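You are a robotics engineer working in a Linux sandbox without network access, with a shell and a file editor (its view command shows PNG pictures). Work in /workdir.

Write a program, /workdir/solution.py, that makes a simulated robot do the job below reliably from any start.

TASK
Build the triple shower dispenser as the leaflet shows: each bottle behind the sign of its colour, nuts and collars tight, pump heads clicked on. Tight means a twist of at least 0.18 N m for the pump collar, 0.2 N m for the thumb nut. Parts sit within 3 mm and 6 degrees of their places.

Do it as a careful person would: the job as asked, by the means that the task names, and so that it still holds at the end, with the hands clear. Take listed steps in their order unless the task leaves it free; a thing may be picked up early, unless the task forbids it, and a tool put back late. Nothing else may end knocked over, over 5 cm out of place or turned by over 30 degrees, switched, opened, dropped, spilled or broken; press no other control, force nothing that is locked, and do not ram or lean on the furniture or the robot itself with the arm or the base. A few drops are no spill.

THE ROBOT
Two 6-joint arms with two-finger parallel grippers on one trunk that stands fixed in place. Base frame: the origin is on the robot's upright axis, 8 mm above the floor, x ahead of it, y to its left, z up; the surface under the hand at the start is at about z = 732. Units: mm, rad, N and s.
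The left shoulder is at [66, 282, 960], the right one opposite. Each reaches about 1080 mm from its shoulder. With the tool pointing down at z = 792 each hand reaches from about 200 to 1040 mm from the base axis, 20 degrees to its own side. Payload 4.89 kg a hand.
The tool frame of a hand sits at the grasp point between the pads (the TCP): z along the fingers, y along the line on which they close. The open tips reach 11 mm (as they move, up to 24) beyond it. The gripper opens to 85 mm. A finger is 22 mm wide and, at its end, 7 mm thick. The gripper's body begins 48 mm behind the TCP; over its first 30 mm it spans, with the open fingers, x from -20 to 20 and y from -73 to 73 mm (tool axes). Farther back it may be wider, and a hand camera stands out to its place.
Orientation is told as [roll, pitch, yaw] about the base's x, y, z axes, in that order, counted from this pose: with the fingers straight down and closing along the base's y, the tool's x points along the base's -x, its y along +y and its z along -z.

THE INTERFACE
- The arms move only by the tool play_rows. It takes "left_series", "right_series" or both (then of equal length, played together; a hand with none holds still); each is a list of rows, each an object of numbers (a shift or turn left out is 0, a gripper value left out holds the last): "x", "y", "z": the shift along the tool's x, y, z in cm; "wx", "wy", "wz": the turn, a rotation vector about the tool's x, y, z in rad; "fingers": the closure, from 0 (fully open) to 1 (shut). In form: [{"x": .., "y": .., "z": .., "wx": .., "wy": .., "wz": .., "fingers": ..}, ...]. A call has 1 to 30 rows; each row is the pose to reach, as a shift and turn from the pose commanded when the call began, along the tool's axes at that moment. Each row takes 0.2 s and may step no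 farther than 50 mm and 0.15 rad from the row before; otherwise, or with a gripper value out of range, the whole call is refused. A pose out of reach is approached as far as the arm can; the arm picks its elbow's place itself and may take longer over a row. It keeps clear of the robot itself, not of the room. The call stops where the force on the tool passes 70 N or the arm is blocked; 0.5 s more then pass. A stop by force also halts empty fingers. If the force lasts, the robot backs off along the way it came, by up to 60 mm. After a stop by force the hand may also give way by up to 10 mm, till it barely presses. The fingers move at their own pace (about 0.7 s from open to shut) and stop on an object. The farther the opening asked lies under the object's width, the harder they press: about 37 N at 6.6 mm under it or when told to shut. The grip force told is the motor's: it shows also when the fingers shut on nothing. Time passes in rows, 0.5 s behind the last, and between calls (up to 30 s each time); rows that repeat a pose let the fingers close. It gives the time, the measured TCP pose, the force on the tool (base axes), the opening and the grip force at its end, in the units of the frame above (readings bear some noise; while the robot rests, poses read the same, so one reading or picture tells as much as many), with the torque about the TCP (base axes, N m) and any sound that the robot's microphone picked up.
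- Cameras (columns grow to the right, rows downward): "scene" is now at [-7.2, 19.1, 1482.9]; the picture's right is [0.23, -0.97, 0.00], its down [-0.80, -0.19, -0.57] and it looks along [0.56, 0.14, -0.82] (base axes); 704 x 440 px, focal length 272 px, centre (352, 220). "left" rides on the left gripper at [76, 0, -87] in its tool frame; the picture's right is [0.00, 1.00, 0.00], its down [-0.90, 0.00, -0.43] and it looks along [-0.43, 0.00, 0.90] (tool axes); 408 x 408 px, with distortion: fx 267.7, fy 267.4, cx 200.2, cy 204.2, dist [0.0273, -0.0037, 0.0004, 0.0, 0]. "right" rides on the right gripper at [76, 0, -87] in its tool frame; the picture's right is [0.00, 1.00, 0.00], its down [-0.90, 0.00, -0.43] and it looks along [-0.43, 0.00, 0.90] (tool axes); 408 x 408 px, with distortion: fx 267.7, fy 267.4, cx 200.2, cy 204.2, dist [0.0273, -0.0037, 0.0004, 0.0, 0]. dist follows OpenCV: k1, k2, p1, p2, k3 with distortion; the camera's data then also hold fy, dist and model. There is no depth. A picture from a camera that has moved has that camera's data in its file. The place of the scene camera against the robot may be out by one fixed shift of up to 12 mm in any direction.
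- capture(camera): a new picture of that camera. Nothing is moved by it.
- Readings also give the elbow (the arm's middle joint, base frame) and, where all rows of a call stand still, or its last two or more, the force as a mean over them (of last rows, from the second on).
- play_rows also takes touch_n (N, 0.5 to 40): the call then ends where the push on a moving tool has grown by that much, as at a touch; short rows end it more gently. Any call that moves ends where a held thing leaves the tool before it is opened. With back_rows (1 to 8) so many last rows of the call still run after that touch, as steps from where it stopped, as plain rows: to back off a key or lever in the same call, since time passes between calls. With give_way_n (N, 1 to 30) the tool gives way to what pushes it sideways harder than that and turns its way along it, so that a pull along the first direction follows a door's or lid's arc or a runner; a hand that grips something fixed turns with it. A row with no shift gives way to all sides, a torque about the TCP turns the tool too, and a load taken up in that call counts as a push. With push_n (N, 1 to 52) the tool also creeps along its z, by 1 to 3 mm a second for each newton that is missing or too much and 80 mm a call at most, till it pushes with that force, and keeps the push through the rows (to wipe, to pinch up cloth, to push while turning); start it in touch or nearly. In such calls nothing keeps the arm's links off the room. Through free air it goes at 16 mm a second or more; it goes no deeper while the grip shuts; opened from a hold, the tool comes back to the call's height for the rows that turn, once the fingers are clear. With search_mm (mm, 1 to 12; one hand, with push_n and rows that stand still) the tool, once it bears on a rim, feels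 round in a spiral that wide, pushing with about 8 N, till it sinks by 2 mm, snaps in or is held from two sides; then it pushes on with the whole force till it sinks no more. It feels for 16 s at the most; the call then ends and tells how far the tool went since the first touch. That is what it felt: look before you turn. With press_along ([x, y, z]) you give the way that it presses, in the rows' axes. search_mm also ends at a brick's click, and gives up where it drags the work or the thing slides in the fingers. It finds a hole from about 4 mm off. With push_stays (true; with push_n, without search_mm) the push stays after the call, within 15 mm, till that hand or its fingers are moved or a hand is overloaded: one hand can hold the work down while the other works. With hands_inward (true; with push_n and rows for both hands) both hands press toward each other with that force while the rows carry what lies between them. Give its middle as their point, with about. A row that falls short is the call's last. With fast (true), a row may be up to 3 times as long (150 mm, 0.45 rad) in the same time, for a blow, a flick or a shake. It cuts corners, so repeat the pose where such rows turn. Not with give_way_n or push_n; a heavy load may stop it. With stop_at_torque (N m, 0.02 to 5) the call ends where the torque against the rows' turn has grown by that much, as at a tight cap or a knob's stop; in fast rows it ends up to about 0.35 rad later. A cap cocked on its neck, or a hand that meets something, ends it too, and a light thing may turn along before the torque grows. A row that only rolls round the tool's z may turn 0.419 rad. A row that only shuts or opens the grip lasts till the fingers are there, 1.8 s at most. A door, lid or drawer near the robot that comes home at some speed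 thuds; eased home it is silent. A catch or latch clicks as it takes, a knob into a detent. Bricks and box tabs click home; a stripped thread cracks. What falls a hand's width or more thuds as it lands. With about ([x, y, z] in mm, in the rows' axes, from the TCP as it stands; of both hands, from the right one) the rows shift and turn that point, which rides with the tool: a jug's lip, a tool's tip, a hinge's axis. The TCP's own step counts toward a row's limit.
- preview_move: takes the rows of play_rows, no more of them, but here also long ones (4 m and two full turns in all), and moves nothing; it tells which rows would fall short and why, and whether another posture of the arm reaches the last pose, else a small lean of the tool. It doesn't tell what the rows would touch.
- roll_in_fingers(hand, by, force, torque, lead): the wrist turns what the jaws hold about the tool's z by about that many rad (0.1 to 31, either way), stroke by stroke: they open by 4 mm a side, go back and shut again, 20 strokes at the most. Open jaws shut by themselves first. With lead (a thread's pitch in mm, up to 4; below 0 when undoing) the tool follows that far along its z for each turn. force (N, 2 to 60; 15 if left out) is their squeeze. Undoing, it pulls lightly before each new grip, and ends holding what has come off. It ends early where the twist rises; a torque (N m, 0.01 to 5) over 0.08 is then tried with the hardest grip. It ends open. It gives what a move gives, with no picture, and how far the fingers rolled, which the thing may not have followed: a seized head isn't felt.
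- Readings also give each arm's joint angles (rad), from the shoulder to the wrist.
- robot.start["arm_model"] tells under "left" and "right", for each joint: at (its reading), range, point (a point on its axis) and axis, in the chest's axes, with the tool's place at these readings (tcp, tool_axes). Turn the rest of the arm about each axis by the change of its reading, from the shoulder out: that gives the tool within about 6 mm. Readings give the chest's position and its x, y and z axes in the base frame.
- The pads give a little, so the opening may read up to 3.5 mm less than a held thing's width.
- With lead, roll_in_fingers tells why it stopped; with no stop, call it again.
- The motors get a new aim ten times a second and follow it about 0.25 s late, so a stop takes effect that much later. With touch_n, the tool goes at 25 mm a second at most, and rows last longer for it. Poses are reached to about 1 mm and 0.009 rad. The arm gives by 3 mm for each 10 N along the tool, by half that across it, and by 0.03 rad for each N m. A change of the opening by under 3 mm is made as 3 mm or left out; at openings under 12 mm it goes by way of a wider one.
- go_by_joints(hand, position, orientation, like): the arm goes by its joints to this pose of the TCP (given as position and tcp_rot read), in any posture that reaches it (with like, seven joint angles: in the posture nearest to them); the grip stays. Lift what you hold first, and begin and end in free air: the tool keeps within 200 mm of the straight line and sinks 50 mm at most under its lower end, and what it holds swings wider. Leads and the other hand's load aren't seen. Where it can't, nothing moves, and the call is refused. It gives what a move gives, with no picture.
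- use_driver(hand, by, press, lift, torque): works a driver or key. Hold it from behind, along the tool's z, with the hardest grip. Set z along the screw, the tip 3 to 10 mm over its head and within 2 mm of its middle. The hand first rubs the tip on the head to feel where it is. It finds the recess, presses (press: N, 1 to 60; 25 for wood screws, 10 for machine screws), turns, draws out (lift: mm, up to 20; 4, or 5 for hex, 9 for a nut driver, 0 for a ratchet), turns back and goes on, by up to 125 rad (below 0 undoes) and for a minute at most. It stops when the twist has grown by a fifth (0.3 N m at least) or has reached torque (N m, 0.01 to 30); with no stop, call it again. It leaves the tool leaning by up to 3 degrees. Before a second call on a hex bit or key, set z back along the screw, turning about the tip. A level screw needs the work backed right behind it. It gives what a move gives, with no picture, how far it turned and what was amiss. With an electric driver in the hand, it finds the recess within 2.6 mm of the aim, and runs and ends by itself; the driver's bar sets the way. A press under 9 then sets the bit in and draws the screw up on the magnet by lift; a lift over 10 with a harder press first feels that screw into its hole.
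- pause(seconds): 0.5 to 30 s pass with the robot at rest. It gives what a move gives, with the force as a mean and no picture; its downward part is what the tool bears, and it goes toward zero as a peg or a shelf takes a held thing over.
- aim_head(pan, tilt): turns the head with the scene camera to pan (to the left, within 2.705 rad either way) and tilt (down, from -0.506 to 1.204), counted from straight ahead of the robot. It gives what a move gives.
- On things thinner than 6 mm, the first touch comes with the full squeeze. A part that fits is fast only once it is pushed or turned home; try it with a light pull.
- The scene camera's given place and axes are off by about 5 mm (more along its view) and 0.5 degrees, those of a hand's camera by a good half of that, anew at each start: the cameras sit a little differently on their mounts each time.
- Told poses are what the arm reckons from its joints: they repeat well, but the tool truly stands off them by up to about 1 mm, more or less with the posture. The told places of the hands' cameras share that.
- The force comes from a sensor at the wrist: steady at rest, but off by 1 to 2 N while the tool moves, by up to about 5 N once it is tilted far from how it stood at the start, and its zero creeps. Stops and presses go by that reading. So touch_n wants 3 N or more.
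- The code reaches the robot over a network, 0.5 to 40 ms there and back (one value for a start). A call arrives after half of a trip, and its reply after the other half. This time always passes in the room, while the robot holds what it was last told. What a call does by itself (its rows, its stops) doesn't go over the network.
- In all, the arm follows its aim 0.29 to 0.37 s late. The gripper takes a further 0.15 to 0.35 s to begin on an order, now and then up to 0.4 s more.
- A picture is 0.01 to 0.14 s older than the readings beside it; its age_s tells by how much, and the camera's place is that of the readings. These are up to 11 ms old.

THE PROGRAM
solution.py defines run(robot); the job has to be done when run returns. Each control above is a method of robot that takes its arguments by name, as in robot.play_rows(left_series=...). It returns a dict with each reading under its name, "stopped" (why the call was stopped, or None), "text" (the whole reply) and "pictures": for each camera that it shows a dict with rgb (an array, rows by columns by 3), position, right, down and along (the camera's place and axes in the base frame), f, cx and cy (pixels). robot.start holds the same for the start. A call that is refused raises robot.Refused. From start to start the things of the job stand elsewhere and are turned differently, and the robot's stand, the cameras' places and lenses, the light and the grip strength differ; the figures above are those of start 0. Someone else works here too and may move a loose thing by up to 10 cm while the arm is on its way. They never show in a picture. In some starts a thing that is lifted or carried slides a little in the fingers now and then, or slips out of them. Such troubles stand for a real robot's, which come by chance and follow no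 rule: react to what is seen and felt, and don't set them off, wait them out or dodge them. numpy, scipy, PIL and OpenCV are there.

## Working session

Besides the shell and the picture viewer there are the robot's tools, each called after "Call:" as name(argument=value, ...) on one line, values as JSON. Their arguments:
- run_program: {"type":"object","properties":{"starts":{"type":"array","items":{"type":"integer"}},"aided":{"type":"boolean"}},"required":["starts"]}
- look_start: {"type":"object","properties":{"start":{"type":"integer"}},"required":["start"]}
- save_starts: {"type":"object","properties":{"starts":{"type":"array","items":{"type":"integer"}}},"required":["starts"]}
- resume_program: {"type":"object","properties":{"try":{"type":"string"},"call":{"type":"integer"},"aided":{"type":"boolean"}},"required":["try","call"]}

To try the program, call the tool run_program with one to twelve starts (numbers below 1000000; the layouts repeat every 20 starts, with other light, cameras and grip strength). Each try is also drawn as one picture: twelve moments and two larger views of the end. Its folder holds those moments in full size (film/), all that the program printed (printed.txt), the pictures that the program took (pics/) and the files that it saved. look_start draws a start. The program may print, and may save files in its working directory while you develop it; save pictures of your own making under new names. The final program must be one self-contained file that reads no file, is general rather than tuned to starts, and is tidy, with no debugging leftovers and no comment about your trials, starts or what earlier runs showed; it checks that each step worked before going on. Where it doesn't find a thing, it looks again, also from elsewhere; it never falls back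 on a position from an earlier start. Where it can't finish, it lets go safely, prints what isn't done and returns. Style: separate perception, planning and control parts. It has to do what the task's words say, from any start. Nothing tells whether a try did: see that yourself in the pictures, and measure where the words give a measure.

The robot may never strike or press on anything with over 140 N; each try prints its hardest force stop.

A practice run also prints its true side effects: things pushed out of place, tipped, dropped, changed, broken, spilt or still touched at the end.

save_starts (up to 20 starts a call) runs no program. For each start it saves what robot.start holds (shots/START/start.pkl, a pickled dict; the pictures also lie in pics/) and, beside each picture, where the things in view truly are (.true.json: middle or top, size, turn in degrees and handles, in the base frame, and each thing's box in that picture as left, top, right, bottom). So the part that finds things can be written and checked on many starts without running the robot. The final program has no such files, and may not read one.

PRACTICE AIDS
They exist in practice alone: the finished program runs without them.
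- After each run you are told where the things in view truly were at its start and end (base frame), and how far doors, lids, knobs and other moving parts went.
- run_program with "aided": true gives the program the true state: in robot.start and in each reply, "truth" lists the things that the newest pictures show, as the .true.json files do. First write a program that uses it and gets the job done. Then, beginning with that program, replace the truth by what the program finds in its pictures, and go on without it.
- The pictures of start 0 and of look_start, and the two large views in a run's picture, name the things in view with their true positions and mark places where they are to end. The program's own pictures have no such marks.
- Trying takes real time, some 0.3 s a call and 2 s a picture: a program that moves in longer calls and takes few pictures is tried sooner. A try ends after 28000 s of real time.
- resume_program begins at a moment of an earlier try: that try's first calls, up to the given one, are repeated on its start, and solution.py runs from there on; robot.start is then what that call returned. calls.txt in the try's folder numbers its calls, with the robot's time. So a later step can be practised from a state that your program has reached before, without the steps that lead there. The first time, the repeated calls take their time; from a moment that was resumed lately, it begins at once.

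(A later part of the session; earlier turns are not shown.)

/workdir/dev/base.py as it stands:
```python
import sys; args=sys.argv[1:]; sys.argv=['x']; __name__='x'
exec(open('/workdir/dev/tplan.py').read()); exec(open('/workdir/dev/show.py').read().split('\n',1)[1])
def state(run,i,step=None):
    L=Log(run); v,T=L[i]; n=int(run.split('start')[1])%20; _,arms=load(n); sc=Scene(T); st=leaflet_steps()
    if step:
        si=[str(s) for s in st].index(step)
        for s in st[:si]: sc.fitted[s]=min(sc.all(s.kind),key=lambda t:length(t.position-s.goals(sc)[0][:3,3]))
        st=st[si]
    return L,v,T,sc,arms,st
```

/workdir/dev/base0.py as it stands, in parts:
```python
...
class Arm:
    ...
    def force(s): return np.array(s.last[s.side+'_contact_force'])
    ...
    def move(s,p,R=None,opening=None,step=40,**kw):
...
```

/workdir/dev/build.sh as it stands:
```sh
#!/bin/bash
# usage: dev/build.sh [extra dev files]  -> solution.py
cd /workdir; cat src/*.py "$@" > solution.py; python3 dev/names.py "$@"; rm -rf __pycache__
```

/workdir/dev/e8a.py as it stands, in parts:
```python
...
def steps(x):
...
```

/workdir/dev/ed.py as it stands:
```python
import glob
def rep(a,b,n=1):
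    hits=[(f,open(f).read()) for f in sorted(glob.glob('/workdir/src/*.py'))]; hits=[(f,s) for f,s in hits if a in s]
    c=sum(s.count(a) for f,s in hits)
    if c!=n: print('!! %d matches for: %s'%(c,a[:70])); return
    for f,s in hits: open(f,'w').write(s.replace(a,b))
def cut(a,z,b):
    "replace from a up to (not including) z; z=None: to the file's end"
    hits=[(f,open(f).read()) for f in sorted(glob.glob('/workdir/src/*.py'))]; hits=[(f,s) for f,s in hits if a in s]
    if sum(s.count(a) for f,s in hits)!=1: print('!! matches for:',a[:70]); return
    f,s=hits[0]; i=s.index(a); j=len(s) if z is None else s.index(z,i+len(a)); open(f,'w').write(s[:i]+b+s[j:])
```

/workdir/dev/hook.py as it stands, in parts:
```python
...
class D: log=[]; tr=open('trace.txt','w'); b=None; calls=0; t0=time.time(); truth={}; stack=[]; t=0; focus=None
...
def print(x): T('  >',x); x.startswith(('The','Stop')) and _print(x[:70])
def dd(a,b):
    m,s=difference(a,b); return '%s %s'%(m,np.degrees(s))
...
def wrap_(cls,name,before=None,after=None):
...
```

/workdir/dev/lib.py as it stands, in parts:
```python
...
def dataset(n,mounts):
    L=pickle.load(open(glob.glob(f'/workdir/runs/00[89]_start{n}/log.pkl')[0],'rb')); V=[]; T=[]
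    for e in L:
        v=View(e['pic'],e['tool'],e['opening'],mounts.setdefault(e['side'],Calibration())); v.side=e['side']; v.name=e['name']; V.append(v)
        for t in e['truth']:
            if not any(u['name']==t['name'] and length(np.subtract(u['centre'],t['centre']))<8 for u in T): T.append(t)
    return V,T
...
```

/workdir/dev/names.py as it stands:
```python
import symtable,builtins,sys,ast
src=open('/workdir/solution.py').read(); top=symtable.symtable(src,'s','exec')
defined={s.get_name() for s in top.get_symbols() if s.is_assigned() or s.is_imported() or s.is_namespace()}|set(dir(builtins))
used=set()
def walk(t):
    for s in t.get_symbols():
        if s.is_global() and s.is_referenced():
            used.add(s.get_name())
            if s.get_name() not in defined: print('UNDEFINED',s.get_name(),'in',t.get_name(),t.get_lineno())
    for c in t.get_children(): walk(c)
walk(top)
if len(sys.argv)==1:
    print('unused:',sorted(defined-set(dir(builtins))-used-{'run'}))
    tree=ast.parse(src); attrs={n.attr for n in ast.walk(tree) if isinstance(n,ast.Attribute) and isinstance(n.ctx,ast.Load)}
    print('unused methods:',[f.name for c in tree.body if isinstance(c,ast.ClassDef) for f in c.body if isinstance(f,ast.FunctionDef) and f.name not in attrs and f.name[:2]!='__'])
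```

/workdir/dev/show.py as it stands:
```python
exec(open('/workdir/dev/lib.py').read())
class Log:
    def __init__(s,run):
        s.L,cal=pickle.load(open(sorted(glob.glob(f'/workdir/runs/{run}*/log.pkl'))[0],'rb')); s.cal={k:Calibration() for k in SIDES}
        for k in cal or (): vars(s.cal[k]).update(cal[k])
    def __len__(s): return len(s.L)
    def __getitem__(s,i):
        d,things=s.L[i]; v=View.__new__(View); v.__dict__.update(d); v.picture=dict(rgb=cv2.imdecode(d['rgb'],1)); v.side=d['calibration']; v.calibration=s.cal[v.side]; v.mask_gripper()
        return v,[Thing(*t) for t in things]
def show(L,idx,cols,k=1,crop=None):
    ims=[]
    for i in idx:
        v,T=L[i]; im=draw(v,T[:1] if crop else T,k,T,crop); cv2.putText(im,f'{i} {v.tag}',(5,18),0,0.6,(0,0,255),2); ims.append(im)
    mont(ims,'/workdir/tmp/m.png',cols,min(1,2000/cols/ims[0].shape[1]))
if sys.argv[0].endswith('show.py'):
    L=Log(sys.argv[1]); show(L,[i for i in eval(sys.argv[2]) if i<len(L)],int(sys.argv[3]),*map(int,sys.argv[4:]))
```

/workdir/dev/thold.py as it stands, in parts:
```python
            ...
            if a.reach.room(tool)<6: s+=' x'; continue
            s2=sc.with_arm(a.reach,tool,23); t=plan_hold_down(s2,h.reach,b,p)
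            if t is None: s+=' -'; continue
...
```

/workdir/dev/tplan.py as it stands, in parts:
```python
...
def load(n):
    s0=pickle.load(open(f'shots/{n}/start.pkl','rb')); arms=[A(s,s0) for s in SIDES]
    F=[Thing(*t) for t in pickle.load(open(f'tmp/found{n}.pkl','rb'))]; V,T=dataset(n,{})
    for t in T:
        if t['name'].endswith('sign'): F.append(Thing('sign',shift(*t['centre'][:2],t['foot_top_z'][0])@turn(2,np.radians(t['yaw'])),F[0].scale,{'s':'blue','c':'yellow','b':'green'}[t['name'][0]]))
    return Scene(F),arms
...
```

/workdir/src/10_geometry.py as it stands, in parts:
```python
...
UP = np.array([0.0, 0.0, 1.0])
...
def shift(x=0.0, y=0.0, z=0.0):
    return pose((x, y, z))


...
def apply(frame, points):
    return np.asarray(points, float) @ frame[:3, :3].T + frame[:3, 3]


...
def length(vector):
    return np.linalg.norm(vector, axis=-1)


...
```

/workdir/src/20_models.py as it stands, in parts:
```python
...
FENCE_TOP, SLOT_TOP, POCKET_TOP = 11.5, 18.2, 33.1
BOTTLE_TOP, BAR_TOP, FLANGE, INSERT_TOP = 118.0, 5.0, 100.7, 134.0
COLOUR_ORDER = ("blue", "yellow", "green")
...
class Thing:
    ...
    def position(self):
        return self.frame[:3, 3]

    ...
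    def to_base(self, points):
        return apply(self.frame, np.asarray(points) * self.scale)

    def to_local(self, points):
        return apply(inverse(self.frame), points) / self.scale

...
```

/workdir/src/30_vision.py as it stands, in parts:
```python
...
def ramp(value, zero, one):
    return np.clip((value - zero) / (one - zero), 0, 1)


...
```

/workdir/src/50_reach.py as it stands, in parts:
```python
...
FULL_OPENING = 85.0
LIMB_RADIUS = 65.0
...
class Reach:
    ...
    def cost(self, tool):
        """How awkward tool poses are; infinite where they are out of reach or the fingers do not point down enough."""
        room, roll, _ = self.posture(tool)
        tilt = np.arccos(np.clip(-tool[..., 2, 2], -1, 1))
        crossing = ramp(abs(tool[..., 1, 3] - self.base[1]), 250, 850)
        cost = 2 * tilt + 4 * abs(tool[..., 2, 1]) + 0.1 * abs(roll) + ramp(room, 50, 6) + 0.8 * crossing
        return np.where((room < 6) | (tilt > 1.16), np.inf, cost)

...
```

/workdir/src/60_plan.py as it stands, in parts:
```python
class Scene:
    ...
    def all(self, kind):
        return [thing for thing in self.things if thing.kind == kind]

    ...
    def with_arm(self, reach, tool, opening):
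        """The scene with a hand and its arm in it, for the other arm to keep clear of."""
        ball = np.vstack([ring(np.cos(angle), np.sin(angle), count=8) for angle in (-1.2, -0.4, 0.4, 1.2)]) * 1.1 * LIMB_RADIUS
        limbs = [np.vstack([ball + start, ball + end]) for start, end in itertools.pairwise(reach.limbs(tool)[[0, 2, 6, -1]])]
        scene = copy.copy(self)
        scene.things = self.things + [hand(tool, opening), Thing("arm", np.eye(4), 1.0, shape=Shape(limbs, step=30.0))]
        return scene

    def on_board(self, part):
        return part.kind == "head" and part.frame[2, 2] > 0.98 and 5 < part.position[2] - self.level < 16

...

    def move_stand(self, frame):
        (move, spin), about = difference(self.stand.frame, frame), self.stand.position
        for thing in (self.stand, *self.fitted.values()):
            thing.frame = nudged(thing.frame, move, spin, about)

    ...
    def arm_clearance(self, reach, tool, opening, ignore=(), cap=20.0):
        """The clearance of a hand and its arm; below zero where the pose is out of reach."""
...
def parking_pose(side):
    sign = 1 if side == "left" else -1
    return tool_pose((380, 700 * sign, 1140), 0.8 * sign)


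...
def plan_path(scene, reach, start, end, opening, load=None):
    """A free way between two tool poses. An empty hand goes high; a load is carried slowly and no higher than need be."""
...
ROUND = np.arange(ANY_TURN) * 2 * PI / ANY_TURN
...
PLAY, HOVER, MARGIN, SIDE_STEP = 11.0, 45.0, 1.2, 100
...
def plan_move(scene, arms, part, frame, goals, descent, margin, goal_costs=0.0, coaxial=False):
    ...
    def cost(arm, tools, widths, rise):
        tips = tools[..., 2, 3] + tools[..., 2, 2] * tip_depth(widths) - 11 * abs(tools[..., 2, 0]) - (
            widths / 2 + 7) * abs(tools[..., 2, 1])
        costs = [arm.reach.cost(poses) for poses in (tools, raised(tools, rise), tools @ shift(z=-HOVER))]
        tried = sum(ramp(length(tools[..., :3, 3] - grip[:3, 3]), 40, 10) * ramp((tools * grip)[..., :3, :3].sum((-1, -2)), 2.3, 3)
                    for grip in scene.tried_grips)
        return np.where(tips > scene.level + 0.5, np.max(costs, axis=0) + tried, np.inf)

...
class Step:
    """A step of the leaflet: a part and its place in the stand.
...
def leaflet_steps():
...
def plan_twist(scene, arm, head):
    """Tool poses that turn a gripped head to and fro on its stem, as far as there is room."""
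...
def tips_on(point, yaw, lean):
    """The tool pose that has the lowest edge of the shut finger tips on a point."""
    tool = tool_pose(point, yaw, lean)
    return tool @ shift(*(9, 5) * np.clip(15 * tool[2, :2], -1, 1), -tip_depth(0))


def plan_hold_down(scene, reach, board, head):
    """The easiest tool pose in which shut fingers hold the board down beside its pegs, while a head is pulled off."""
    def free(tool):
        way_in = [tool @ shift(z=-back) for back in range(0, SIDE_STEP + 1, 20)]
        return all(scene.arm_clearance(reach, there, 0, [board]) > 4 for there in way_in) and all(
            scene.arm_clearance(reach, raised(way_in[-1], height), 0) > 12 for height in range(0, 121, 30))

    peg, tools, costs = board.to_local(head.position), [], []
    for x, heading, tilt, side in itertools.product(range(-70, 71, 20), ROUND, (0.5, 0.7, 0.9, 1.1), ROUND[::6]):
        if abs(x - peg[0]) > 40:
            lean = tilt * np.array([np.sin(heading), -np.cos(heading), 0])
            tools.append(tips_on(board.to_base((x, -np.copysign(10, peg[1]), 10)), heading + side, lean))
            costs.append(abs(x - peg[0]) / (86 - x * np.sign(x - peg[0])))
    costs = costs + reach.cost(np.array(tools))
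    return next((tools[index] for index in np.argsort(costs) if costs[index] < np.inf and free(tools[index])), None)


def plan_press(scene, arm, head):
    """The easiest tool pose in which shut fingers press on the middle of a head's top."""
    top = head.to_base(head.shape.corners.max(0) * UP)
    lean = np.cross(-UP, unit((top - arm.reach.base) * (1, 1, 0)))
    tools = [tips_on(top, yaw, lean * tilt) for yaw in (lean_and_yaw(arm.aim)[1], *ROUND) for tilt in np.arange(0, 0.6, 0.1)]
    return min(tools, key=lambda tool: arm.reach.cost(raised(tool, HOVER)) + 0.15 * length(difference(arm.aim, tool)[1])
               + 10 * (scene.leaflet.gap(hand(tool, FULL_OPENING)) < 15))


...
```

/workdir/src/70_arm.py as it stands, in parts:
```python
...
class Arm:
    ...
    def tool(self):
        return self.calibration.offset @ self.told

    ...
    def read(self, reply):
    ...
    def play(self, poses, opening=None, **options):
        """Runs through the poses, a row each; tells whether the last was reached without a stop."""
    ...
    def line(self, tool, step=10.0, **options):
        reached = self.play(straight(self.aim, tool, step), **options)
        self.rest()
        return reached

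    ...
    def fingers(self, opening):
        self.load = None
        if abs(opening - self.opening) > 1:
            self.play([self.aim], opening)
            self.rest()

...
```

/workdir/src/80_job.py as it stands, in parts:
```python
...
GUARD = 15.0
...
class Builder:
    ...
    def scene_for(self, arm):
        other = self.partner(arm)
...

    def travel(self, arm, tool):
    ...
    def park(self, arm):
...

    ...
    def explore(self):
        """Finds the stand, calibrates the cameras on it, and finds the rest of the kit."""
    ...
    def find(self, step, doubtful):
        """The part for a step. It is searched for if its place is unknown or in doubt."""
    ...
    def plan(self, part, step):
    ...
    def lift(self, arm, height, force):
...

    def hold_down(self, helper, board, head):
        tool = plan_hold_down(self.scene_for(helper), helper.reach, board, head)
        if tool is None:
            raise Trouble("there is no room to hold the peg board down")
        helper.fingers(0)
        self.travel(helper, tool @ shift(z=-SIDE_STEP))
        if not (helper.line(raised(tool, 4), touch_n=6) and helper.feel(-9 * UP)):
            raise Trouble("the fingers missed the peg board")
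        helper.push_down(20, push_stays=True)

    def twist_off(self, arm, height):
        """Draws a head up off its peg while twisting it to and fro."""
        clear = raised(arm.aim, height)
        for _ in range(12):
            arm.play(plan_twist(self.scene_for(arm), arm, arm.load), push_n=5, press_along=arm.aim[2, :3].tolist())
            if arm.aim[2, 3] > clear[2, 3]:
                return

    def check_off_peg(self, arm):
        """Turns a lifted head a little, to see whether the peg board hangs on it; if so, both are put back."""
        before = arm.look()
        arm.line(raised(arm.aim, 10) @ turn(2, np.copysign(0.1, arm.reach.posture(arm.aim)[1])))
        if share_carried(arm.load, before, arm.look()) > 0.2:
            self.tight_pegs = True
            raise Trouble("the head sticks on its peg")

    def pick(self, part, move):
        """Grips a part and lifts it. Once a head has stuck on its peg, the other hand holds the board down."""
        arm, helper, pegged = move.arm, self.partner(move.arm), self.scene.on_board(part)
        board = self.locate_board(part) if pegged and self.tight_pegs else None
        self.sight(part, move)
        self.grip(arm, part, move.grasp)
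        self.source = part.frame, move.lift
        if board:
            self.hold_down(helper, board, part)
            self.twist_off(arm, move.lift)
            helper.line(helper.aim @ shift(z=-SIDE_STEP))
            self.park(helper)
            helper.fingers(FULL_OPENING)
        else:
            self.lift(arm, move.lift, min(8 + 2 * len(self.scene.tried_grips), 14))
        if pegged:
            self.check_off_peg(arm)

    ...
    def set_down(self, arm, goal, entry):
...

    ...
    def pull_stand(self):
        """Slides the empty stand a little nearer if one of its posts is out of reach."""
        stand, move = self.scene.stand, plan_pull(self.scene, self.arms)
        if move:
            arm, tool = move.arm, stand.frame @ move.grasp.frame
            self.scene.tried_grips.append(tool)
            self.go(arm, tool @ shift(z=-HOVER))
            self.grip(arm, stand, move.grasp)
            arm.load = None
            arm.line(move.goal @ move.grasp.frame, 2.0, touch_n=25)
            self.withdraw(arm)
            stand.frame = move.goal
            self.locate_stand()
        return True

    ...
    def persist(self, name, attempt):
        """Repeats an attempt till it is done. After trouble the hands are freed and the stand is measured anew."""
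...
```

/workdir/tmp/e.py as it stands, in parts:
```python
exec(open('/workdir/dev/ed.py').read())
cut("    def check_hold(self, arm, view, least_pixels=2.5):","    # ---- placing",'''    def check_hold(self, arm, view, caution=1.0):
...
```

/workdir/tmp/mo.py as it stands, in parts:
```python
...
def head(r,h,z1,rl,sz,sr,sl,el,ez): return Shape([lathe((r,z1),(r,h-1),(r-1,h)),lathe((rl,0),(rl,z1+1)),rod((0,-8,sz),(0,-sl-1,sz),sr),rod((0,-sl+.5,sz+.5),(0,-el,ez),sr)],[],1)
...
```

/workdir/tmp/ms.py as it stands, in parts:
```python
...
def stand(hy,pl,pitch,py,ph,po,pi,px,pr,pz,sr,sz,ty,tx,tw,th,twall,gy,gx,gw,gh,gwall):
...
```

```bash
cd /workdir && cat > tmp/t7.py <<'E'
exec(open('/workdir/dev/base.py').read())
for n in range(20):
    V,T=dataset(n,{}); sc,_=load(n)
    b=[t for t in T if t['name']=='peg board']; B=sc.all('board')
    print(n,'%.3f'%sc.stand.scale,[t['size'] for t in b],[t['foot_top_z'][1]-t['foot_top_z'][0] for t in b],[t.scale for t in B],[(B[0].to_local(h.position)*B[0].scale).round().tolist() for h in sc.all('head')] if B else '')
E
python3 tmp/t7.py
```

```text
0 0.960 [] [] [1.0] [[5.0, 11.0, 8.0], [-52.0, 11.0, 8.0], [62.0, 10.0, 10.0]]
1 0.986 [] [] [0.94] [[-55.0, 10.0, 10.0], [54.0, 10.0, 10.0], [-1.0, 10.0, 10.0]]
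2 0.952 [] [] [0.94] [[55.0, 11.0, 10.0], [-60.0, 11.0, 7.0], [-3.0, 11.0, 6.0]]
3 0.938 [] [] [1.0] [[-83.0, 3.0, 8.0], [-4.0, -12.0, 9.0], [53.0, -11.0, 10.0]]
4 0.951 [] [] [0.94] [[0.0, -11.0, 6.0], [57.0, -11.0, 6.0], [-56.0, -11.0, 6.0]]
5 1.074 [] [] [0.88] [[122.0, -32.0, 23.0], [1.0, -10.0, 11.0], [-51.0, -10.0, 8.0]]
6 0.981 [] [] [0.94] [[77.0, -0.0, 8.0], [-0.0, -10.0, 10.0], [-56.0, -10.0, 10.0]]
7 0.952 [] [] [0.94] [[-19.0, -11.0, 8.0], [56.0, 10.0, 8.0], [-55.0, 10.0, 10.0]]
8 0.936 [] [] [0.94] [[56.0, -11.0, 8.0], [-5.0, 6.0, 8.0], [-56.0, -11.0, 8.0]]
9 0.940 [] [] [0.88] [[-55.0, -9.0, 10.0], [-22.0, 8.0, 10.0], [51.0, -9.0, 10.0]]
10 0.967 [] [] [0.88] [[1.0, -9.0, 9.0], [-52.0, -9.0, 9.0], [79.0, -11.0, 9.0]]
11 1.022 [] [] [0.88] [[-0.0, 10.0, 7.0], [-66.0, -7.0, 7.0], [52.0, 10.0, 7.0]]
12 1.055 [] [] [0.88] [[-49.0, -10.0, 9.0], [-18.0, 12.0, 9.0], [52.0, -10.0, 9.0]]
13 1.059 [] [] [1.0] [[59.0, -10.0, 11.0], [0.0, -10.0, 10.0], [-58.0, -10.0, 9.0]]
14 0.988 [] [] [0.94] [[55.0, 11.0, 9.0], [-2.0, 10.0, 9.0], [-66.0, -17.0, 10.0]]
15 0.923 [] [] [1.0] [[-0.0, -11.0, 8.0], [59.0, 5.0, 10.0], [-59.0, -11.0, 10.0]]
16 1.041 [] [] [0.94] [[-55.0, 11.0, 8.0], [57.0, 11.0, 8.0], [1.0, 11.0, 8.0]]
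17 0.929 [] [] [0.94] [[-74.0, -6.0, 10.0], [-1.0, 10.0, 9.0], [55.0, 10.0, 8.0]]
18 1.054 [] [] [0.94] [[-59.0, -11.0, 8.0], [50.0, -11.0, 9.0], [-4.0, -11.0, 8.0]]
19 0.991 [] [] [0.94] [[-1.0, 11.0, 8.0], [56.0, 11.0, 8.0], [-65.0, -4.0, 10.0]]
```

```bash
cd /workdir && python3 - <<'E'
exec(open('/workdir/dev/ed.py').read())
rep("* 1.1 * LIMB_RADIUS","* 0.9 * LIMB_RADIUS")
cut('def plan_hold_down(','def plan_press(','''def plan_hold_down(scene, arm, board, head):
    """The easiest tool pose in which shut fingers hold the board down beside its pegs, while a head is pulled off."""
    def free(tool):
        way_in = [tool @ shift(z=-back) for back in range(0, SIDE_STEP + 1, 20)]
        return all(scene.arm_clearance(arm.reach, there, 0, [board]) > 4 for there in way_in) and plan_path(
            scene, arm.reach, arm.aim, way_in[-1], 0)

    peg, tools, costs = board.to_local(head.position), [], []
    spots = [(x, y, 10) for x in np.linspace(-78, 78, 7) for y in (-24, -8, 8, 24) if abs(x - peg[0]) > 40]
    for spot, heading, tilt, side in itertools.product(spots, ROUND[::2], (0.5, 0.7, 0.9, 1.1), ROUND[::6]):
        lean = tilt * np.array([np.sin(heading), -np.cos(heading), 0])
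        tools.append(tips_on(board.to_base(spot), heading + side, lean))
        costs.append((abs(spot[0]) > 70) + 0.5 * (abs(spot[1]) > 20) + scene.tries_near_point(tools[-1][:3, 3]))
    costs = costs + arm.reach.cost(np.array(tools))
    return next((tools[index] for index in np.argsort(costs) if costs[index] < np.inf and free(tools[index])), None)


''')
rep(" + scene.tries_near_point(tools[-1][:3, 3])","")
rep("    costs = costs + arm.reach.cost(np.array(tools))\n","    costs = costs + arm.reach.cost(np.array(tools)) + scene.tries_like(np.array(tools))\n")
rep('''        tried = sum(ramp(length(tools[..., :3, 3] - grip[:3, 3]), 40, 10) * ramp((tools * grip)[..., :3, :3].sum((-1, -2)), 2.3, 3)
                    for grip in scene.tried_grips)
        return np.where(tips > scene.level + 0.5, np.max(costs, axis=0) + tried, np.inf)''','''        return np.where(tips > scene.level + 0.5, np.max(costs, axis=0) + scene.tries_like(tools), np.inf)''')
rep('''    def move_stand(self, frame):''','''    def tries_like(self, tools):
        """How often each tool pose, or one much like it, has been tried in this step."""
        return sum(ramp(length(tools[..., :3, 3] - grip[:3, 3]), 40, 10) * ramp((tools * grip)[..., :3, :3].sum((-1, -2)), 2.3, 3)
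                   for grip in self.tried_grips)

    def move_stand(self, frame):''')
rep("plan_hold_down(self.scene_for(helper), helper.reach, board, head)","plan_hold_down(self.scene_for(helper), helper, board, head)")
rep('''        helper.fingers(0)
        self.travel(helper''','''        self.scene.tried_grips.append(tool)
        helper.fingers(0)
        self.travel(helper''')
cut('    def twist_off(self','    def check_off_peg','''    def twist_off(self, arm):
        """Draws a head off its peg by twisting it to and fro; it rises only while it yields."""
        twist, height, at_rest = plan_twist(self.scene_for(arm), arm, arm.load), 0.0, arm.force[2]
        for _ in range(40):
            if height < PEG_HEIGHT:
                heights = np.linspace(height, height + (at_rest - arm.force[2] < 5), len(twist))
                arm.play(list(map(raised, twist, heights)))
                height = heights[-1]

''')
cut('''        if board:
            self.hold_down(helper, board, part)''','        if pegged:\n            self.check_off','''        if board:
            self.hold_down(helper, board, part)
            self.twist_off(arm)
        self.lift(arm, move.lift, min(8 + 2 * len(self.scene.tried_grips), 14))
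        if board:
            helper.line(helper.aim @ shift(z=-SIDE_STEP), touch_n=GUARD)
            self.park(helper)
            helper.fingers(FULL_OPENING)
''')
rep("BOTTLE_TOP, BAR_TOP, FLANGE, INSERT_TOP = 118.0, 5.0, 100.7, 134.0","BOTTLE_TOP, BAR_TOP, FLANGE, INSERT_TOP, PEG_HEIGHT = 118.0, 5.0, 100.7, 134.0, 12.0")
E
sed -i 's/t=plan_hold_down(s2,h.reach,b,p)/h.aim=parking_pose(h.side); t=plan_hold_down(s2,h,b,p)/' dev/thold.py; time python3 dev/thold.py 038
```

```text
144 -60: r18/c5 x - - | 0: r75/c5 r75/c5 l-75/c5 l-75/c5 | 60: - - l-18/c5 l-18/c5 43s
147 59: r-20/c0 r-20/c0 - - | -21: r28/c-5 r28/c-5 l21/c7 l21/c7 | -59: r24/c-0 r24/c-0 l24/c3 l24/c3 19s
148 60: r-22/c-2 x x x | 5: r-75/c4 r-75/c4 l74/c5 x | -60: - - l22/c-7 l22/c-7 16s
153 57: r-19/c4 x - - | -1: r-73/c4 r-73/c4 l71/c4 l71/c4 | -60: - - l19/c5 l19/c5 51s
154 -73: r43/c6 r43/c6 x x | -8: r45/c6 r45/c6 - - | 65: - - - - 29s
155 60: r-19/c5 x l-28/c5 - | 1: r-74/c4 x l74/c4 l74/c4 | -58: - - l20/c4 l21/c4 31s
156 -60: r22/c5 x - - | -0: r76/c4 x l-74/c4 l-74/c4 | 59: - - l-22/c4 l-26/c8 48s
157 59: r-49/c4 r-49/c4 - - | -0: r-47/c3 x l74/c4 l74/c4 | -78: - - l21/c4 l25/c4 94s
158 -75: r69/c4 x - - | -13: r69/c4 x - - | 49: - - - - 35s
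real	6m7.010s
user	6m6.861s
sys	0m0.072s
```

```bash
cd /workdir && python3 - <<'E'
exec(open('/workdir/dev/ed.py').read())
cut('''        if board:
            self.hold_down(helper, board, part)''','        if pegged:\n            self.check_off','''        if board:
            self.hold_down(helper, board, part)
            self.twist_off(arm)
            helper.line(helper.aim @ shift(z=-SIDE_STEP), touch_n=GUARD)
            self.park(helper)
            helper.fingers(FULL_OPENING)
        self.lift(arm, move.lift, min(8 + 2 * len(self.scene.tried_grips), 14))
''')
E
cat > dev/x_board.py <<'E'

wrap_(Builder,'twist_off',lambda s,arm:arm.tool,lambda c,r,s,arm:T('@ twist',dd(c,arm.tool),D.fz))
_pl=Arm.play; D.fz=[]
def play(s,*a,**k): r=_pl(s,*a,**k); D.fz=D.fz[-13:]+[round(s.force[2])]; return r
Arm.play=play
_sc=share_carried
def share_carried(*a): r=_sc(*a); T('@ share %.2f'%r); return r
def _run(robot):
    b=D.b=Builder(robot); steps=leaflet_steps(); b.explore(); sc=b.scene
    for n in range(3):
        step=Step('head',steps[-3+n].place,13,8.3); part=None
        def attempt():
            nonlocal part
            part=b.find(step,part); move=b.plan(part,step); sc.tried_grips.append(part.frame@move.grasp.frame); b.pick(part,move)
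            g=part.frame.copy(); g[:3,3]=(620-110*n,-450,sc.level); b.set_down(move.arm,g,10); return True
        T('==',n); b.persist(step,attempt); sc.fitted[step]=part
E
dev/build.sh dev/hook.py dev/x_board.py
```

```text
(no output)
```

Call:
run_program(starts=[115,155,175], aided=true)

```text
start 115: the program ran to its end; ended at 1184 s after 586 calls; force stops 0; side effects: none; picture: runs/046_start115/film.png
truly, at the start (base frame, mm): dispenser stand middle [502.0, 57.0, 790.0], turned -74.0 degrees; drip tray middle [725.0, 335.0, 742.0], turned -107.0 degrees; square bottle middle [553.0, 390.0, 787.0], turned -90.0 degrees; shampoo sign middle [405.0, 319.0, 751.0], turned -74.0 degrees; pump insert middle [562.0, -203.0, 803.0], turned -62.0 degrees; square bottle middle [474.0, 391.0, 787.0], turned -105.0 degrees; conditioner sign middle [370.0, 440.0, 751.0], turned -74.0 degrees; pump insert middle [587.0, -248.0, 803.0], turned -62.0 degrees; square bottle middle [534.0, 324.0, 787.0], turned -92.0 degrees; body wash sign middle [388.0, 379.0, 751.0], turned -74.0 degrees; pump insert middle [611.0, -293.0, 803.0], turned -62.0 degrees; locking bar middle [319.0, 79.0, 750.0], turned -86.0 degrees; pump collar middle [478.0, -129.0, 741.0], turned 108.0 degrees; pump head middle [406.0, -204.0, 753.0], turned 151.0 degrees; pump collar middle [472.0, -233.0, 741.0], turned -169.0 degrees; pump head middle [390.0, -280.0, 754.0], turned -93.0 degrees
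truly, at the end (base frame, mm): dispenser stand middle [502.0, 57.0, 790.0], turned -74.0 degrees; drip tray middle [725.0, 335.0, 742.0], turned -107.0 degrees; square bottle middle [553.0, 390.0, 787.0], turned -90.0 degrees; shampoo sign middle [405.0, 319.0, 751.0], turned -74.0 degrees; pump insert middle [562.0, -203.0, 803.0], turned -62.0 degrees; square bottle middle [474.0, 391.0, 787.0], turned -105.0 degrees; conditioner sign middle [370.0, 440.0, 751.0], turned -74.0 degrees; pump insert middle [587.0, -248.0, 803.0], turned -62.0 degrees; square bottle middle [534.0, 324.0, 787.0], turned -92.0 degrees; body wash sign middle [388.0, 379.0, 751.0], turned -74.0 degrees; pump insert middle [611.0, -293.0, 803.0], turned -62.0 degrees; locking bar middle [319.0, 79.0, 750.0], turned -86.0 degrees; pump collar middle [478.0, -129.0, 741.0], turned 108.0 degrees; pump head middle [628.0, -433.0, 744.0], turned 157.0 degrees; pump collar middle [472.0, -233.0, 741.0], turned -169.0 degrees; pump head middle [490.0, -438.0, 740.0], turned -137.0 degrees

start 155: the program ran to its end; ended at 966 s after 510 calls; force stops 0; side effects: none; picture: runs/046_start155/film.png
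truly, at the start (base frame, mm): dispenser stand middle [502.0, 57.0, 790.0], turned -74.0 degrees; drip tray middle [725.0, 335.0, 742.0], turned -107.0 degrees; square bottle middle [553.0, 390.0, 787.0], turned -90.0 degrees; shampoo sign middle [405.0, 319.0, 751.0], turned -74.0 degrees; pump insert middle [562.0, -203.0, 803.0], turned -62.0 degrees; square bottle middle [474.0, 391.0, 787.0], turned -105.0 degrees; conditioner sign middle [370.0, 440.0, 751.0], turned -74.0 degrees; pump insert middle [587.0, -248.0, 803.0], turned -62.0 degrees; square bottle middle [534.0, 324.0, 787.0], turned -92.0 degrees; body wash sign middle [388.0, 379.0, 751.0], turned -74.0 degrees; pump insert middle [611.0, -293.0, 803.0], turned -62.0 degrees; locking bar middle [319.0, 79.0, 750.0], turned -86.0 degrees; pump collar middle [478.0, -129.0, 741.0], turned 108.0 degrees; pump head middle [406.0, -204.0, 753.0], turned 151.0 degrees; pump collar middle [472.0, -233.0, 741.0], turned -169.0 degrees; pump head middle [390.0, -280.0, 754.0], turned -93.0 degrees
truly, at the end (base frame, mm): dispenser stand middle [502.0, 57.0, 790.0], turned -74.0 degrees; drip tray middle [725.0, 335.0, 742.0], turned -107.0 degrees; square bottle middle [553.0, 390.0, 787.0], turned -90.0 degrees; shampoo sign middle [405.0, 319.0, 751.0], turned -74.0 degrees; pump insert middle [562.0, -203.0, 803.0], turned -62.0 degrees; square bottle middle [474.0, 391.0, 787.0], turned -105.0 degrees; conditioner sign middle [370.0, 440.0, 751.0], turned -74.0 degrees; pump insert middle [587.0, -248.0, 803.0], turned -62.0 degrees; square bottle middle [534.0, 324.0, 787.0], turned -92.0 degrees; body wash sign middle [388.0, 379.0, 751.0], turned -74.0 degrees; pump insert middle [611.0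, -293.0, 803.0], turned -62.0 degrees; locking bar middle [319.0, 79.0, 750.0], turned -86.0 degrees; pump collar middle [478.0, -129.0, 741.0], turned 108.0 degrees; pump head middle [627.0, -432.0, 744.0], turned 158.0 degrees; pump collar middle [472.0, -233.0, 741.0], turned -169.0 degrees; pump head middle [490.0, -440.0, 740.0], turned -135.0 degrees

start 175: the program ran to its end; ended at 1850 s after 900 calls; force stops 0; side effects: disp pegs is still touched; disp head is still touched; picture: runs/046_start175/film.png
truly, at the start (base frame, mm): dispenser stand middle [502.0, 57.0, 790.0], turned -74.0 degrees; drip tray middle [725.0, 335.0, 742.0], turned -107.0 degrees; square bottle middle [553.0, 390.0, 787.0], turned -90.0 degrees; pump insert middle [562.0, -203.0, 803.0], turned -62.0 degrees; square bottle middle [474.0, 391.0, 787.0], turned -105.0 degrees; pump insert middle [587.0, -248.0, 803.0], turned -62.0 degrees; square bottle middle [534.0, 324.0, 787.0], turned -92.0 degrees; pump insert middle [611.0, -293.0, 803.0], turned -62.0 degrees; locking bar middle [319.0, 79.0, 750.0], turned -86.0 degrees; pump collar middle [478.0, -129.0, 741.0], turned 108.0 degrees; pump collar middle [486.0, -287.0, 741.0], turned 94.0 degrees; pump rest middle [587.0, -248.0, 783.0], turned -62.0 degrees; leaflet middle [791.0, -39.0, 872.0], turned -94.0 degrees; sign rest middle [388.0, 379.0, 739.0], turned -74.0 degrees; peg board middle [399.0, -280.0, 742.0], turned -93.0 degrees
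truly, at the end (base frame, mm): dispenser stand middle [502.0, 57.0, 790.0], turned -74.0 degrees; drip tray middle [725.0, 335.0, 742.0], turned -107.0 degrees; square bottle middle [553.0, 390.0, 787.0], turned -90.0 degrees; shampoo sign middle [405.0, 319.0, 751.0], turned -74.0 degrees; pump insert middle [562.0, -203.0, 803.0], turned -62.0 degrees; square bottle middle [474.0, 391.0, 787.0], turned -105.0 degrees; square bottle middle [534.0, 324.0, 787.0], turned -92.0 degrees; body wash sign middle [388.0, 379.0, 751.0], turned -74.0 degrees; locking bar middle [319.0, 79.0, 750.0], turned -86.0 degrees; pump collar middle [478.0, -129.0, 741.0], turned 108.0 degrees; pump head middle [405.0, -213.0, 754.0], turned 150.0 degrees; pump collar middle [472.0, -233.0, 741.0], turned -169.0 degrees; pump collar middle [486.0, -287.0, 741.0], turned 94.0 degrees; thumb nut middle [342.0, -135.0, 740.0], turned -11.0 degrees; thumb nut middle [287.0, -227.0, 740.0], turned 89.0 degrees; peg board middle [394.0, -280.0, 742.0], turned -91.0 degrees
Traceback (most recent call last):
  File "solution.py", line 2184, in run
    _run(R())
    ~~~~^^^^^
  File "solution.py", line 2204, in _run
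    T('==',n); b.persist(step,attempt); sc.fitted[step]=part
               ~~~~~~~~~^^^^^^^^^^^^^^
  File "solution.py", line 2052, in persist
    raise Trouble(f"the {name} could not be put in place")
<run_path>.Trouble: the right head could not be put in place
```

```bash
cd /workdir && for r in runs/046_*; do echo $r; grep -v "search board\|stand 0\|lower\|held" $r/trace.txt | cut -c1-170; done
```

```text
runs/046_start115
== 0
  pick right at [ 397.4 -220.1    8.3] up 0 cost 0.0 tilt 0 lift 30 
    sight [-0.7 -0.7  0.4] [ 0.   0.  -0.2] like 0.86 0.87
@ share 0.17
    hold SLID () [ 0.1 -0.5  0.3] [-0.   0.3 -4.7] view 22
== 1
  pick right at [ 410.1 -279.7    9.6] up 0 cost 0.0 tilt 0 lift 30 
    sight [-2.8  1.1  0. ] [0.  0.  0.3] like 0.90 0.91
@ share 0.79
  > middle head: the head sticks on its peg
    search head [('0.89', array([ 407.8, -278.2,    9.6]), 0)]
  pick left at [ 407.8 -278.2    9.6] up 0 cost 0.0 tilt 0 lift 30 
    sight [ 0.1 -0.   0. ] [ 0.   0.  -0.1] like 0.87 0.88
    push (20,)  {'push_stays': True} [ 0.  -0.3 -0.3] [ 0.6 -0.  -0.1] [ 5.1  0.8 20.7]
@ twist [-0.5  0.6 12.3] [-0.3  0.1 -0.2] [4, 21, 0, 0, 0, 0, 0, 0, 0, 0, 0, 1, 1, 1]
@ share 0.11
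  !! there is no free way for the left arm in travel [view 41 call 230]
  > middle head: there is no free way for the left arm
    search head [('0.53', array([ 406.4, -274.4,    4.7]), 27)]
    search head [('0.83', array([ 404.9, -281.7,   17.8]), 80)]
  pick right at [ 404.9 -281.7   17.8] up 81 cost 4.25 tilt 90 lift 30 RELAY
    sight [ 0.2 -0.2  0. ] [-0.   0.  -0.4] like 0.76 0.78
== 2
  pick right at [ 406.6 -338.8    9.6] up 0 cost 0.0 tilt 0 lift 30 
  !! the head lies otherwise than it seemed in sight [view 56 call 316]
  > right head: the head lies otherwise than it seemed
    search head [('0.89', array([ 405.4, -343.9,    9. ]), 0)]
  pick right at [ 405.4 -343.9    9. ] up 0 cost 0.0 tilt 0 lift 30 
    sight [-0.3 -0.4  0. ] [ 0.   0.  -0.2] like 0.88 0.89
  > right head: the fingers missed the peg board
    search head [('0.88', array([ 405.4, -344.3,    9.2]), 0)]
  pick right at [ 405.4 -344.3    9.2] up 0 cost 1.0 tilt 0 lift 30 
    sight [0.  0.3 0. ] [0.  0.  0.2] like 0.85 0.88
  > right head: the fingers missed the peg board
    search head [('0.88', array([ 405.3, -344.1,    9.4]), 0)]
  pick right at [ 405.3 -344.1    9.4] up 0 cost 0.0 tilt 0 lift 30 
    sight [-0.1 -0.3  0. ] [ 0.   0.  -0.1] like 0.87 0.87
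    push (20,)  {'push_stays': True} [ 0.1  0.1 -0.1] [-0.3  0.1  0.1] [-5.5  3.2 18.8]
@ twist [-0.1  0.3 11.8] [-0.1 -0.2  0. ] [2, 19, 0, -1, -1, -1, -1, -1, -1, -1, -1, -1, -1, -1]
@ share 0.05
END t 1184 real 1179 calls 586
runs/046_start155
== 0
  pick right at [ 396.8 -220.4    8.2] up 0 cost 0.0 tilt 0 lift 30 
    sight [-0.4  0.1  1.8] [ 0.  0. -0.] like 0.83 0.85
@ share 0.14
== 1
  pick right at [ 409.3 -280.1    9.6] up 0 cost 0.0 tilt 0 lift 30 
    sight [-1.1  0.5  0. ] [0.  0.  0.7] like 0.88 0.88
@ share 0.78
  > middle head: the head sticks on its peg
    search head [('0.85', array([ 408.6, -279.7,    9.6]), 0)]
  pick left at [ 408.6 -279.7    9.6] up 0 cost 0.0 tilt 0 lift 30 
    sight [ 0.1 -0.3 -0.8] [ 0.  0. -0.] like 0.87 0.87
    push (20,)  {'push_stays': True} [ 0.1 -0.4 -0.5] [ 1.1  0.1 -0. ] [-0.5  3.2 20.2]
@ twist [-0.2 -0.2 12.2] [-0.3  0.  -0.1] [0, 20, 0, 0, 0, 0, 0, 0, 0, 0, 1, 0, 1, 1]
@ share 0.09
  !! there is no free way for the left arm in travel [view 41 call 228]
  > middle head: there is no free way for the left arm
    search head [('0.82', array([ 403.6, -285.7,   17.8]), 80)]
  pick right at [ 403.6 -285.7   17.8] up 81 cost 4.25 tilt 90 lift 30 RELAY
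    sight [ 0.2 -0.3  0. ] [ 0.   0.  -0.3] like 0.75 0.78
== 2
  pick right at [ 405.9 -339.     9.6] up 0 cost 0.0 tilt 0 lift 30 
  !! the head lies otherwise than it seemed in sight [view 56 call 314]
  > right head: the head lies otherwise than it seemed
    search head [('0.88', array([ 405. , -348.5,    9.2]), 0)]
  pick right at [ 405.  -348.5    9.2] up 0 cost 0.0 tilt 0 lift 30 
    sight [ 0.1 -0.1  0. ] [0. 0. 0.] like 0.87 0.87
  > right head: the fingers missed the peg board
    search head [('0.85', array([ 404.7, -349.2,    9.2]), 0)]
  pick right at [ 404.7 -349.2    9.2] up 0 cost 1.0 tilt 0 lift 30 
    sight [0.1 0.4 0. ] [0.  0.  0.2] like 0.84 0.86
    push (20,)  {'push_stays': True} [ 0.1  0.  -0.2] [-0.2  0.2 -0.1] [-5.   4.2 18.9]
    ~ t871.0 out of reach | heard  open 22.0 [ 405.6 -349.3  776.2] [-0.6 -6.5 -0.1]
    ~ t872.2 out of reach | heard  open 22.0 [ 405.2 -348.3  776.1] [ 2.3 -9.3 -0.7]
    ~ t873.4 out of reach | heard  open 22.0 [ 405.7 -348.   777.6] [ 0.1 -9.9 -3.7]
    ~ t874.6 out of reach | heard  open 22.0 [ 404.9 -348.   778.2] [  0.7 -10.   -3.3]
    ~ t875.9 out of reach | heard  open 22.0 [ 405.3 -347.6  779.5] [  0.6 -11.6  -6.1]
    ~ t877.1 out of reach | heard  open 22.0 [ 405.7 -347.3  780.5] [  0.  -11.4  -4.4]
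    ~ t878.3 out of reach | heard  open 22.0 [ 405.2 -347.5  780.3] [ 0.4 -9.9 -6. ]
    ~ t879.5 out of reach | heard  open 22.0 [ 405.  -347.2  781.1] [ -0.4 -10.8  -4.8]
    ~ t880.8 out of reach | heard  open 22.0 [ 405.1 -347.3  782. ] [ -0.5 -10.1  -5.8]
    ~ t882.0 out of reach | heard  open 22.0 [ 405.9 -347.1  782.5] [-0.3 -8.4 -5.4]
    ~ t883.2 out of reach | heard  open 22.0 [ 404.8 -347.2  782.5] [  0.  -10.3  -4.9]
    ~ t884.4 out of reach | heard  open 22.0 [ 405.2 -347.1  783.2] [-1.  -8.2 -5.4]
    ~ t885.7 out of reach | heard  open 22.0 [ 405.7 -347.   783.5] [-0.5 -9.  -4.8]
    ~ t886.9 out of reach | heard  open 22.0 [ 405.4 -347.4  783.4] [-1.  -7.3 -4.8]
    ~ t888.1 out of reach | heard  open 22.0 [ 405.9 -345.2  785.9] [-0.9 -1.2 -0.7]
    ~ t889.3 out of reach | heard  open 22.0 [ 404.9 -347.8  786.1] [-0.7  0.1 -0.4]
    ~ t890.6 out of reach | heard  open 22.0 [ 405.5 -347.8  786.9] [-0.8  0.4  0.3]
@ twist [ 0.5  1.8 11.3] [-0.1  0.3 13.5] [-3, -6, -4, -6, -5, -6, -5, -5, -5, -5, -5, -1, 0, 0]
@ share 0.16
END t 966 real 836 calls 510
runs/046_start175
== 0
  pick right at [ 409.6 -281.3    8.4] up 0 cost 0.0 tilt 0 lift 30 
    sight [-0.   0.8  1.5] [ 0.   0.  -0.3] like 0.89 0.90
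@ share 0.79
  > left head: the head sticks on its peg
    search head [('0.89', array([ 409.7, -280.9,   10. ]), 0)]
  pick left at [ 409.7 -280.9   10. ] up 0 cost 0.0 tilt 0 lift 30 
    sight [-0.2  0.3 -0.4] [ 0.   0.  -0.1] like 0.87 0.89
    push (20,)  {'push_stays': True} [-0.3 -0.2 -0.5] [ 0.7  0.  -0.1] [ 3.  -0.7 19.5]
@ twist [-0.2  0.8 12.7] [-0.3 -0.1 -0. ] [1, 20, 0, 0, 0, 0, 0, 0, 0, 1, 1, 1, 0, 0]
@ share 0.09
  !! there is no free way for the left arm in travel [view 36 call 190]
  > left head: there is no free way for the left arm
    search head [('0.84', array([ 406.3, -284.9,   18.6]), 80)]
  pick right at [ 406.3 -284.9   18.6] up 81 cost 3.6 tilt 90 lift 30 RELAY
    sight [-0.1 -0.   0.3] [-0.   0.  -0.3] like 0.80 0.82
    hold SLID () [0.3 1.3 0.2] [ 3.9 -0.1  0.3] view 45
== 1
  pick right at [ 406.  -340.4    8.8] up 0 cost 0.0 tilt 0 lift 30 
  !! the head lies otherwise than it seemed in sight [view 51 call 278]
  > middle head: the head lies otherwise than it seemed
    search head [('0.89', array([ 406. , -347.5,   10. ]), 0)]
  pick right at [ 406.  -347.5   10. ] up 0 cost 0.0 tilt 0 lift 30 
    sight [0.2 0.  0.4] [ 0.   0.  -0.1] like 0.89 0.90
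    push (20,)  {'push_stays': True} [ 0.   0.1 -0.2] [-0.3 -0.1 -0.1] [-3.   4.5 20.2]
@ twist [ 0.6 -0.1 12.3] [0. 0. 0.] [2, 20, 0, 0, 0, 0, 0, 0, 0, 1, 0, 1, 1, 0]
@ share 0.09
== 2
  pick right at [ 396.7 -221.5    8.5] up 0 cost 0.0 tilt 0 lift 30 
    sight [-1.5 -3.8  1.6] [0.  0.  0.3] like 0.88 0.89
  > right head: there is no room to hold the peg board down
    search head [('0.88', array([ 395.6, -225.3,   10. ]), 0)]
  pick right at [ 395.6 -225.3   10. ] up 0 cost 0.0 tilt 0 lift 30 
    sight [ 0.  -0.1  0. ] [0.  0.  0.1] like 0.86 0.87
  > right head: there is no room to hold the peg board down
    hold SLID () [-0.2  0.3  0. ] [-0.   0.5 -3.1] view 82
    search head [('0.85', array([ 396. , -225.9,   10. ]), 0)]
  pick right at [ 396.  -225.9   10. ] up 0 cost 0.0 tilt 0 lift 30 
    sight [0.  0.1 0. ] [0. 0. 0.] like 0.87 0.88
  > right head: there is no room to hold the peg board down
    search head [('0.87', array([ 396.5, -225.7,   10. ]), 0)]
  pick right at [ 396.5 -225.7   10. ] up 0 cost 0.0 tilt 0 lift 30 
    sight [0.1 0.1 0.4] [0.  0.  0.2] like 0.85 0.87
  > right head: there is no room to hold the peg board down
    search head [('0.87', array([ 396.5, -225.8,    9.8]), 0)]
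  pick right at [ 396.5 -225.8    9.8] up 0 cost 0.0 tilt 0 lift 30 
    sight [-0.   0.   0.4] [0. 0. 0.] like 0.89 0.89
  > right head: there is no room to hold the peg board down
    search head [('0.88', array([ 396.8, -226.4,    9.8]), 0)]
  pick right at [ 396.8 -226.4    9.8] up 0 cost 1.0 tilt 0 lift 30 
    sight [-0.1  0.2  0.6] [0.  0.  0.1] like 0.83 0.87
  > right head: there is no room to hold the peg board down
    search head [('0.87', array([ 396.8, -226.4,    9.9]), 0)]
    search head [('0.89', array([ 396.9, -226.7,   10.2]), 1)]
    search head [('0.82', array([ 397.5, -228. ,    4.6]), 0)]
    search head [('0.84', array([ 398.2, -226.5,    2.8]), 5)]
  pick right at [ 396.8 -226.4    9.9] up 0 cost 1.0 tilt 0 lift 30 
    sight [ 0.3 -0.1  0. ] [0.  0.  0.1] like 0.89 0.89
  > right head: there is no room to hold the peg board down
    hold SLID () [-0.6  0.2 -0.3] [0.1 0.  4.7] view 150
    search head [('0.87', array([ 396.4, -227.9,    9.9]), 0)]
    search head [('0.88', array([ 396.5, -228.2,   10.3]), 1)]
    search head [('0.85', array([ 396.7, -228. ,    8.3]), 0)]
    search head [('0.86', array([ 396.4, -227.8,    8.3]), 0)]
  pick left at [ 396.4 -227.9    9.9] up 0 cost 1.0 tilt 0 lift 30 
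    sight [ 0.  0. -1.] [0. 0. 0.] like 0.89 0.90
  > right head: the fingers missed the peg board
  !! there is no free way for the right arm in travel [view 170 call 902]
  > right head: there is no free way for the right arm
  !! there is no free way for the right arm in travel [view 170 call 902]
  > right head: there is no free way for the right arm
  !! there is no free way for the right arm in travel [view 170 call 902]
  > right head: there is no free way for the right arm
  !! there is no free way for the right arm in travel [view 170 call 902]
  > right head: there is no free way for the right arm
Traceback (most recent call last):
  File "solution.py", line 2184, in run
    _run(R())
    ~~~~^^^^^
  File "solution.py", line 2204, in _run
    T('==',n); b.persist(step,attempt); sc.fitted[step]=part
               ~~~~~~~~~^^^^^^^^^^^^^^
  File "solution.py", line 2052, in persist
    raise Trouble(f"the {name} could not be put in place")
<run_path>.Trouble: the right head could not be put in place

END t 1850 real 2023 calls 902
```

```bash
cd /workdir; grep -B7 "missed" runs/046_start115/trace.txt | grep "board" | cut -c1-120; cat > tmp/t8.py <<'E'
exec(open('/workdir/dev/base.py').read())
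for run in ('046_start115','046_start155','046_start175'):
    L=Log(run); idx=[i for i in range(len(L)) if L.L[i][0]['tag']=='sight' and (i+1==len(L) or L.L[i+1][0]['tag']!='sight')]
    for i in idx[2:]:
        _,v,T,sc,arms,st=state(run,i); p=T[0]; k=int(L.L[i][0]['calibration']=='right'); a,h=arms[k],arms[1-k]; b=sc.all('board')[0]
        if not sc.on_board(p) or (run[-3:]=='175' and 60<i<160): continue
        tb=[t for t in L.L[i][0]['truth'] if t['name']=='peg board']
        h.aim=parking_pose(h.side); t=plan_hold_down(sc.with_arm(a.reach,v.tool@shift(z=HOVER),23),h,b,p)
        print(run,i,a.side,'board',b.position[:2].round(),b.scale,'true',[x['centre'][:2] for x in tb],'peg',b.to_local(p.position).round(),'spot',None if t is None else (b.to_local(apply(t,24*UP)).round(),(b.frame[:3,:3].T@t[:3,2]).round(1)))
E
python3 tmp/t8.py
```

```text
    search board [('0.50', array([ 392.9, -294.2,    0. ]), 0)]
    search board [('0.49', array([ 395.1, -289.2,    0. ]), 0)]
    search board [('0.80', array([ 397.1, -284.8,    0. ]), 0)]
  > right head: the fingers missed the peg board
    search board [('0.47', array([ 401. , -295.2,    0. ]), 0)]
    search board [('0.45', array([ 395.5, -289.7,    0. ]), 0)]
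    search board [('0.67', array([ 397.6, -285.3,    0. ]), 0)]
  > right head: the fingers missed the peg board
046_start115 38 left board [ 397. -278.] 1.0 true [] peg [ -0. -11.  10.] spot (array([-74.,   8.,  18.]), array([ 0.9,  0. , -0.5]))
046_start115 55 right board [ 397. -285.] 1.0 true [] peg [54. 12. 10.] spot (array([-45.,  12.,  15.]), array([ 0.4,  0.3, -0.9]))
046_start115 66 right board [ 397. -285.] 1.0 true [] peg [59. 11.  9.] spot (array([-45.,  12.,  15.]), array([ 0.4,  0.3, -0.9]))
046_start115 78 right board [ 398. -285.] 1.0 true [] peg [59. 11.  9.] spot (array([-45.,  12.,  15.]), array([ 0.4,  0.3, -0.9]))
046_start115 90 right board [ 397. -285.] 1.0 true [] peg [59. 11.  9.] spot (array([-45.,  12.,  15.]), array([ 0.4,  0.3, -0.9]))
046_start155 38 left board [ 397. -280.] 1.0 true [] peg [-0. 11. 10.] spot (array([74., -8., 18.]), array([-0.9, -0. , -0.5]))
046_start155 55 right board [ 397. -289.] 1.0 true [] peg [49. 11. 10.] spot (array([-45.,  12.,  15.]), array([ 0.4,  0.3, -0.9]))
046_start155 66 right board [ 397. -290.] 1.0 true [] peg [58. 11.  9.] spot (array([-45.,  12.,  15.]), array([ 0.4,  0.3, -0.9]))
046_start155 78 right board [ 401. -290.] 1.0 true [] peg [59. 11.  9.] spot (array([-46.,  13.,  15.]), array([ 0.4,  0.3, -0.9]))
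046_start175 50 right board [ 399. -288.] 1.0 true [] peg [52. 10.  9.] spot (array([-18.,  -8.,  15.]), array([ 0.5,  0. , -0.9]))
046_start175 169 left board [ 396. -280.] 1.0 true [[396.0, -280.0]] peg [52.  1. 10.] spot (array([-44.,  -8.,  15.]), array([ 0.5,  0. , -0.9]))
```

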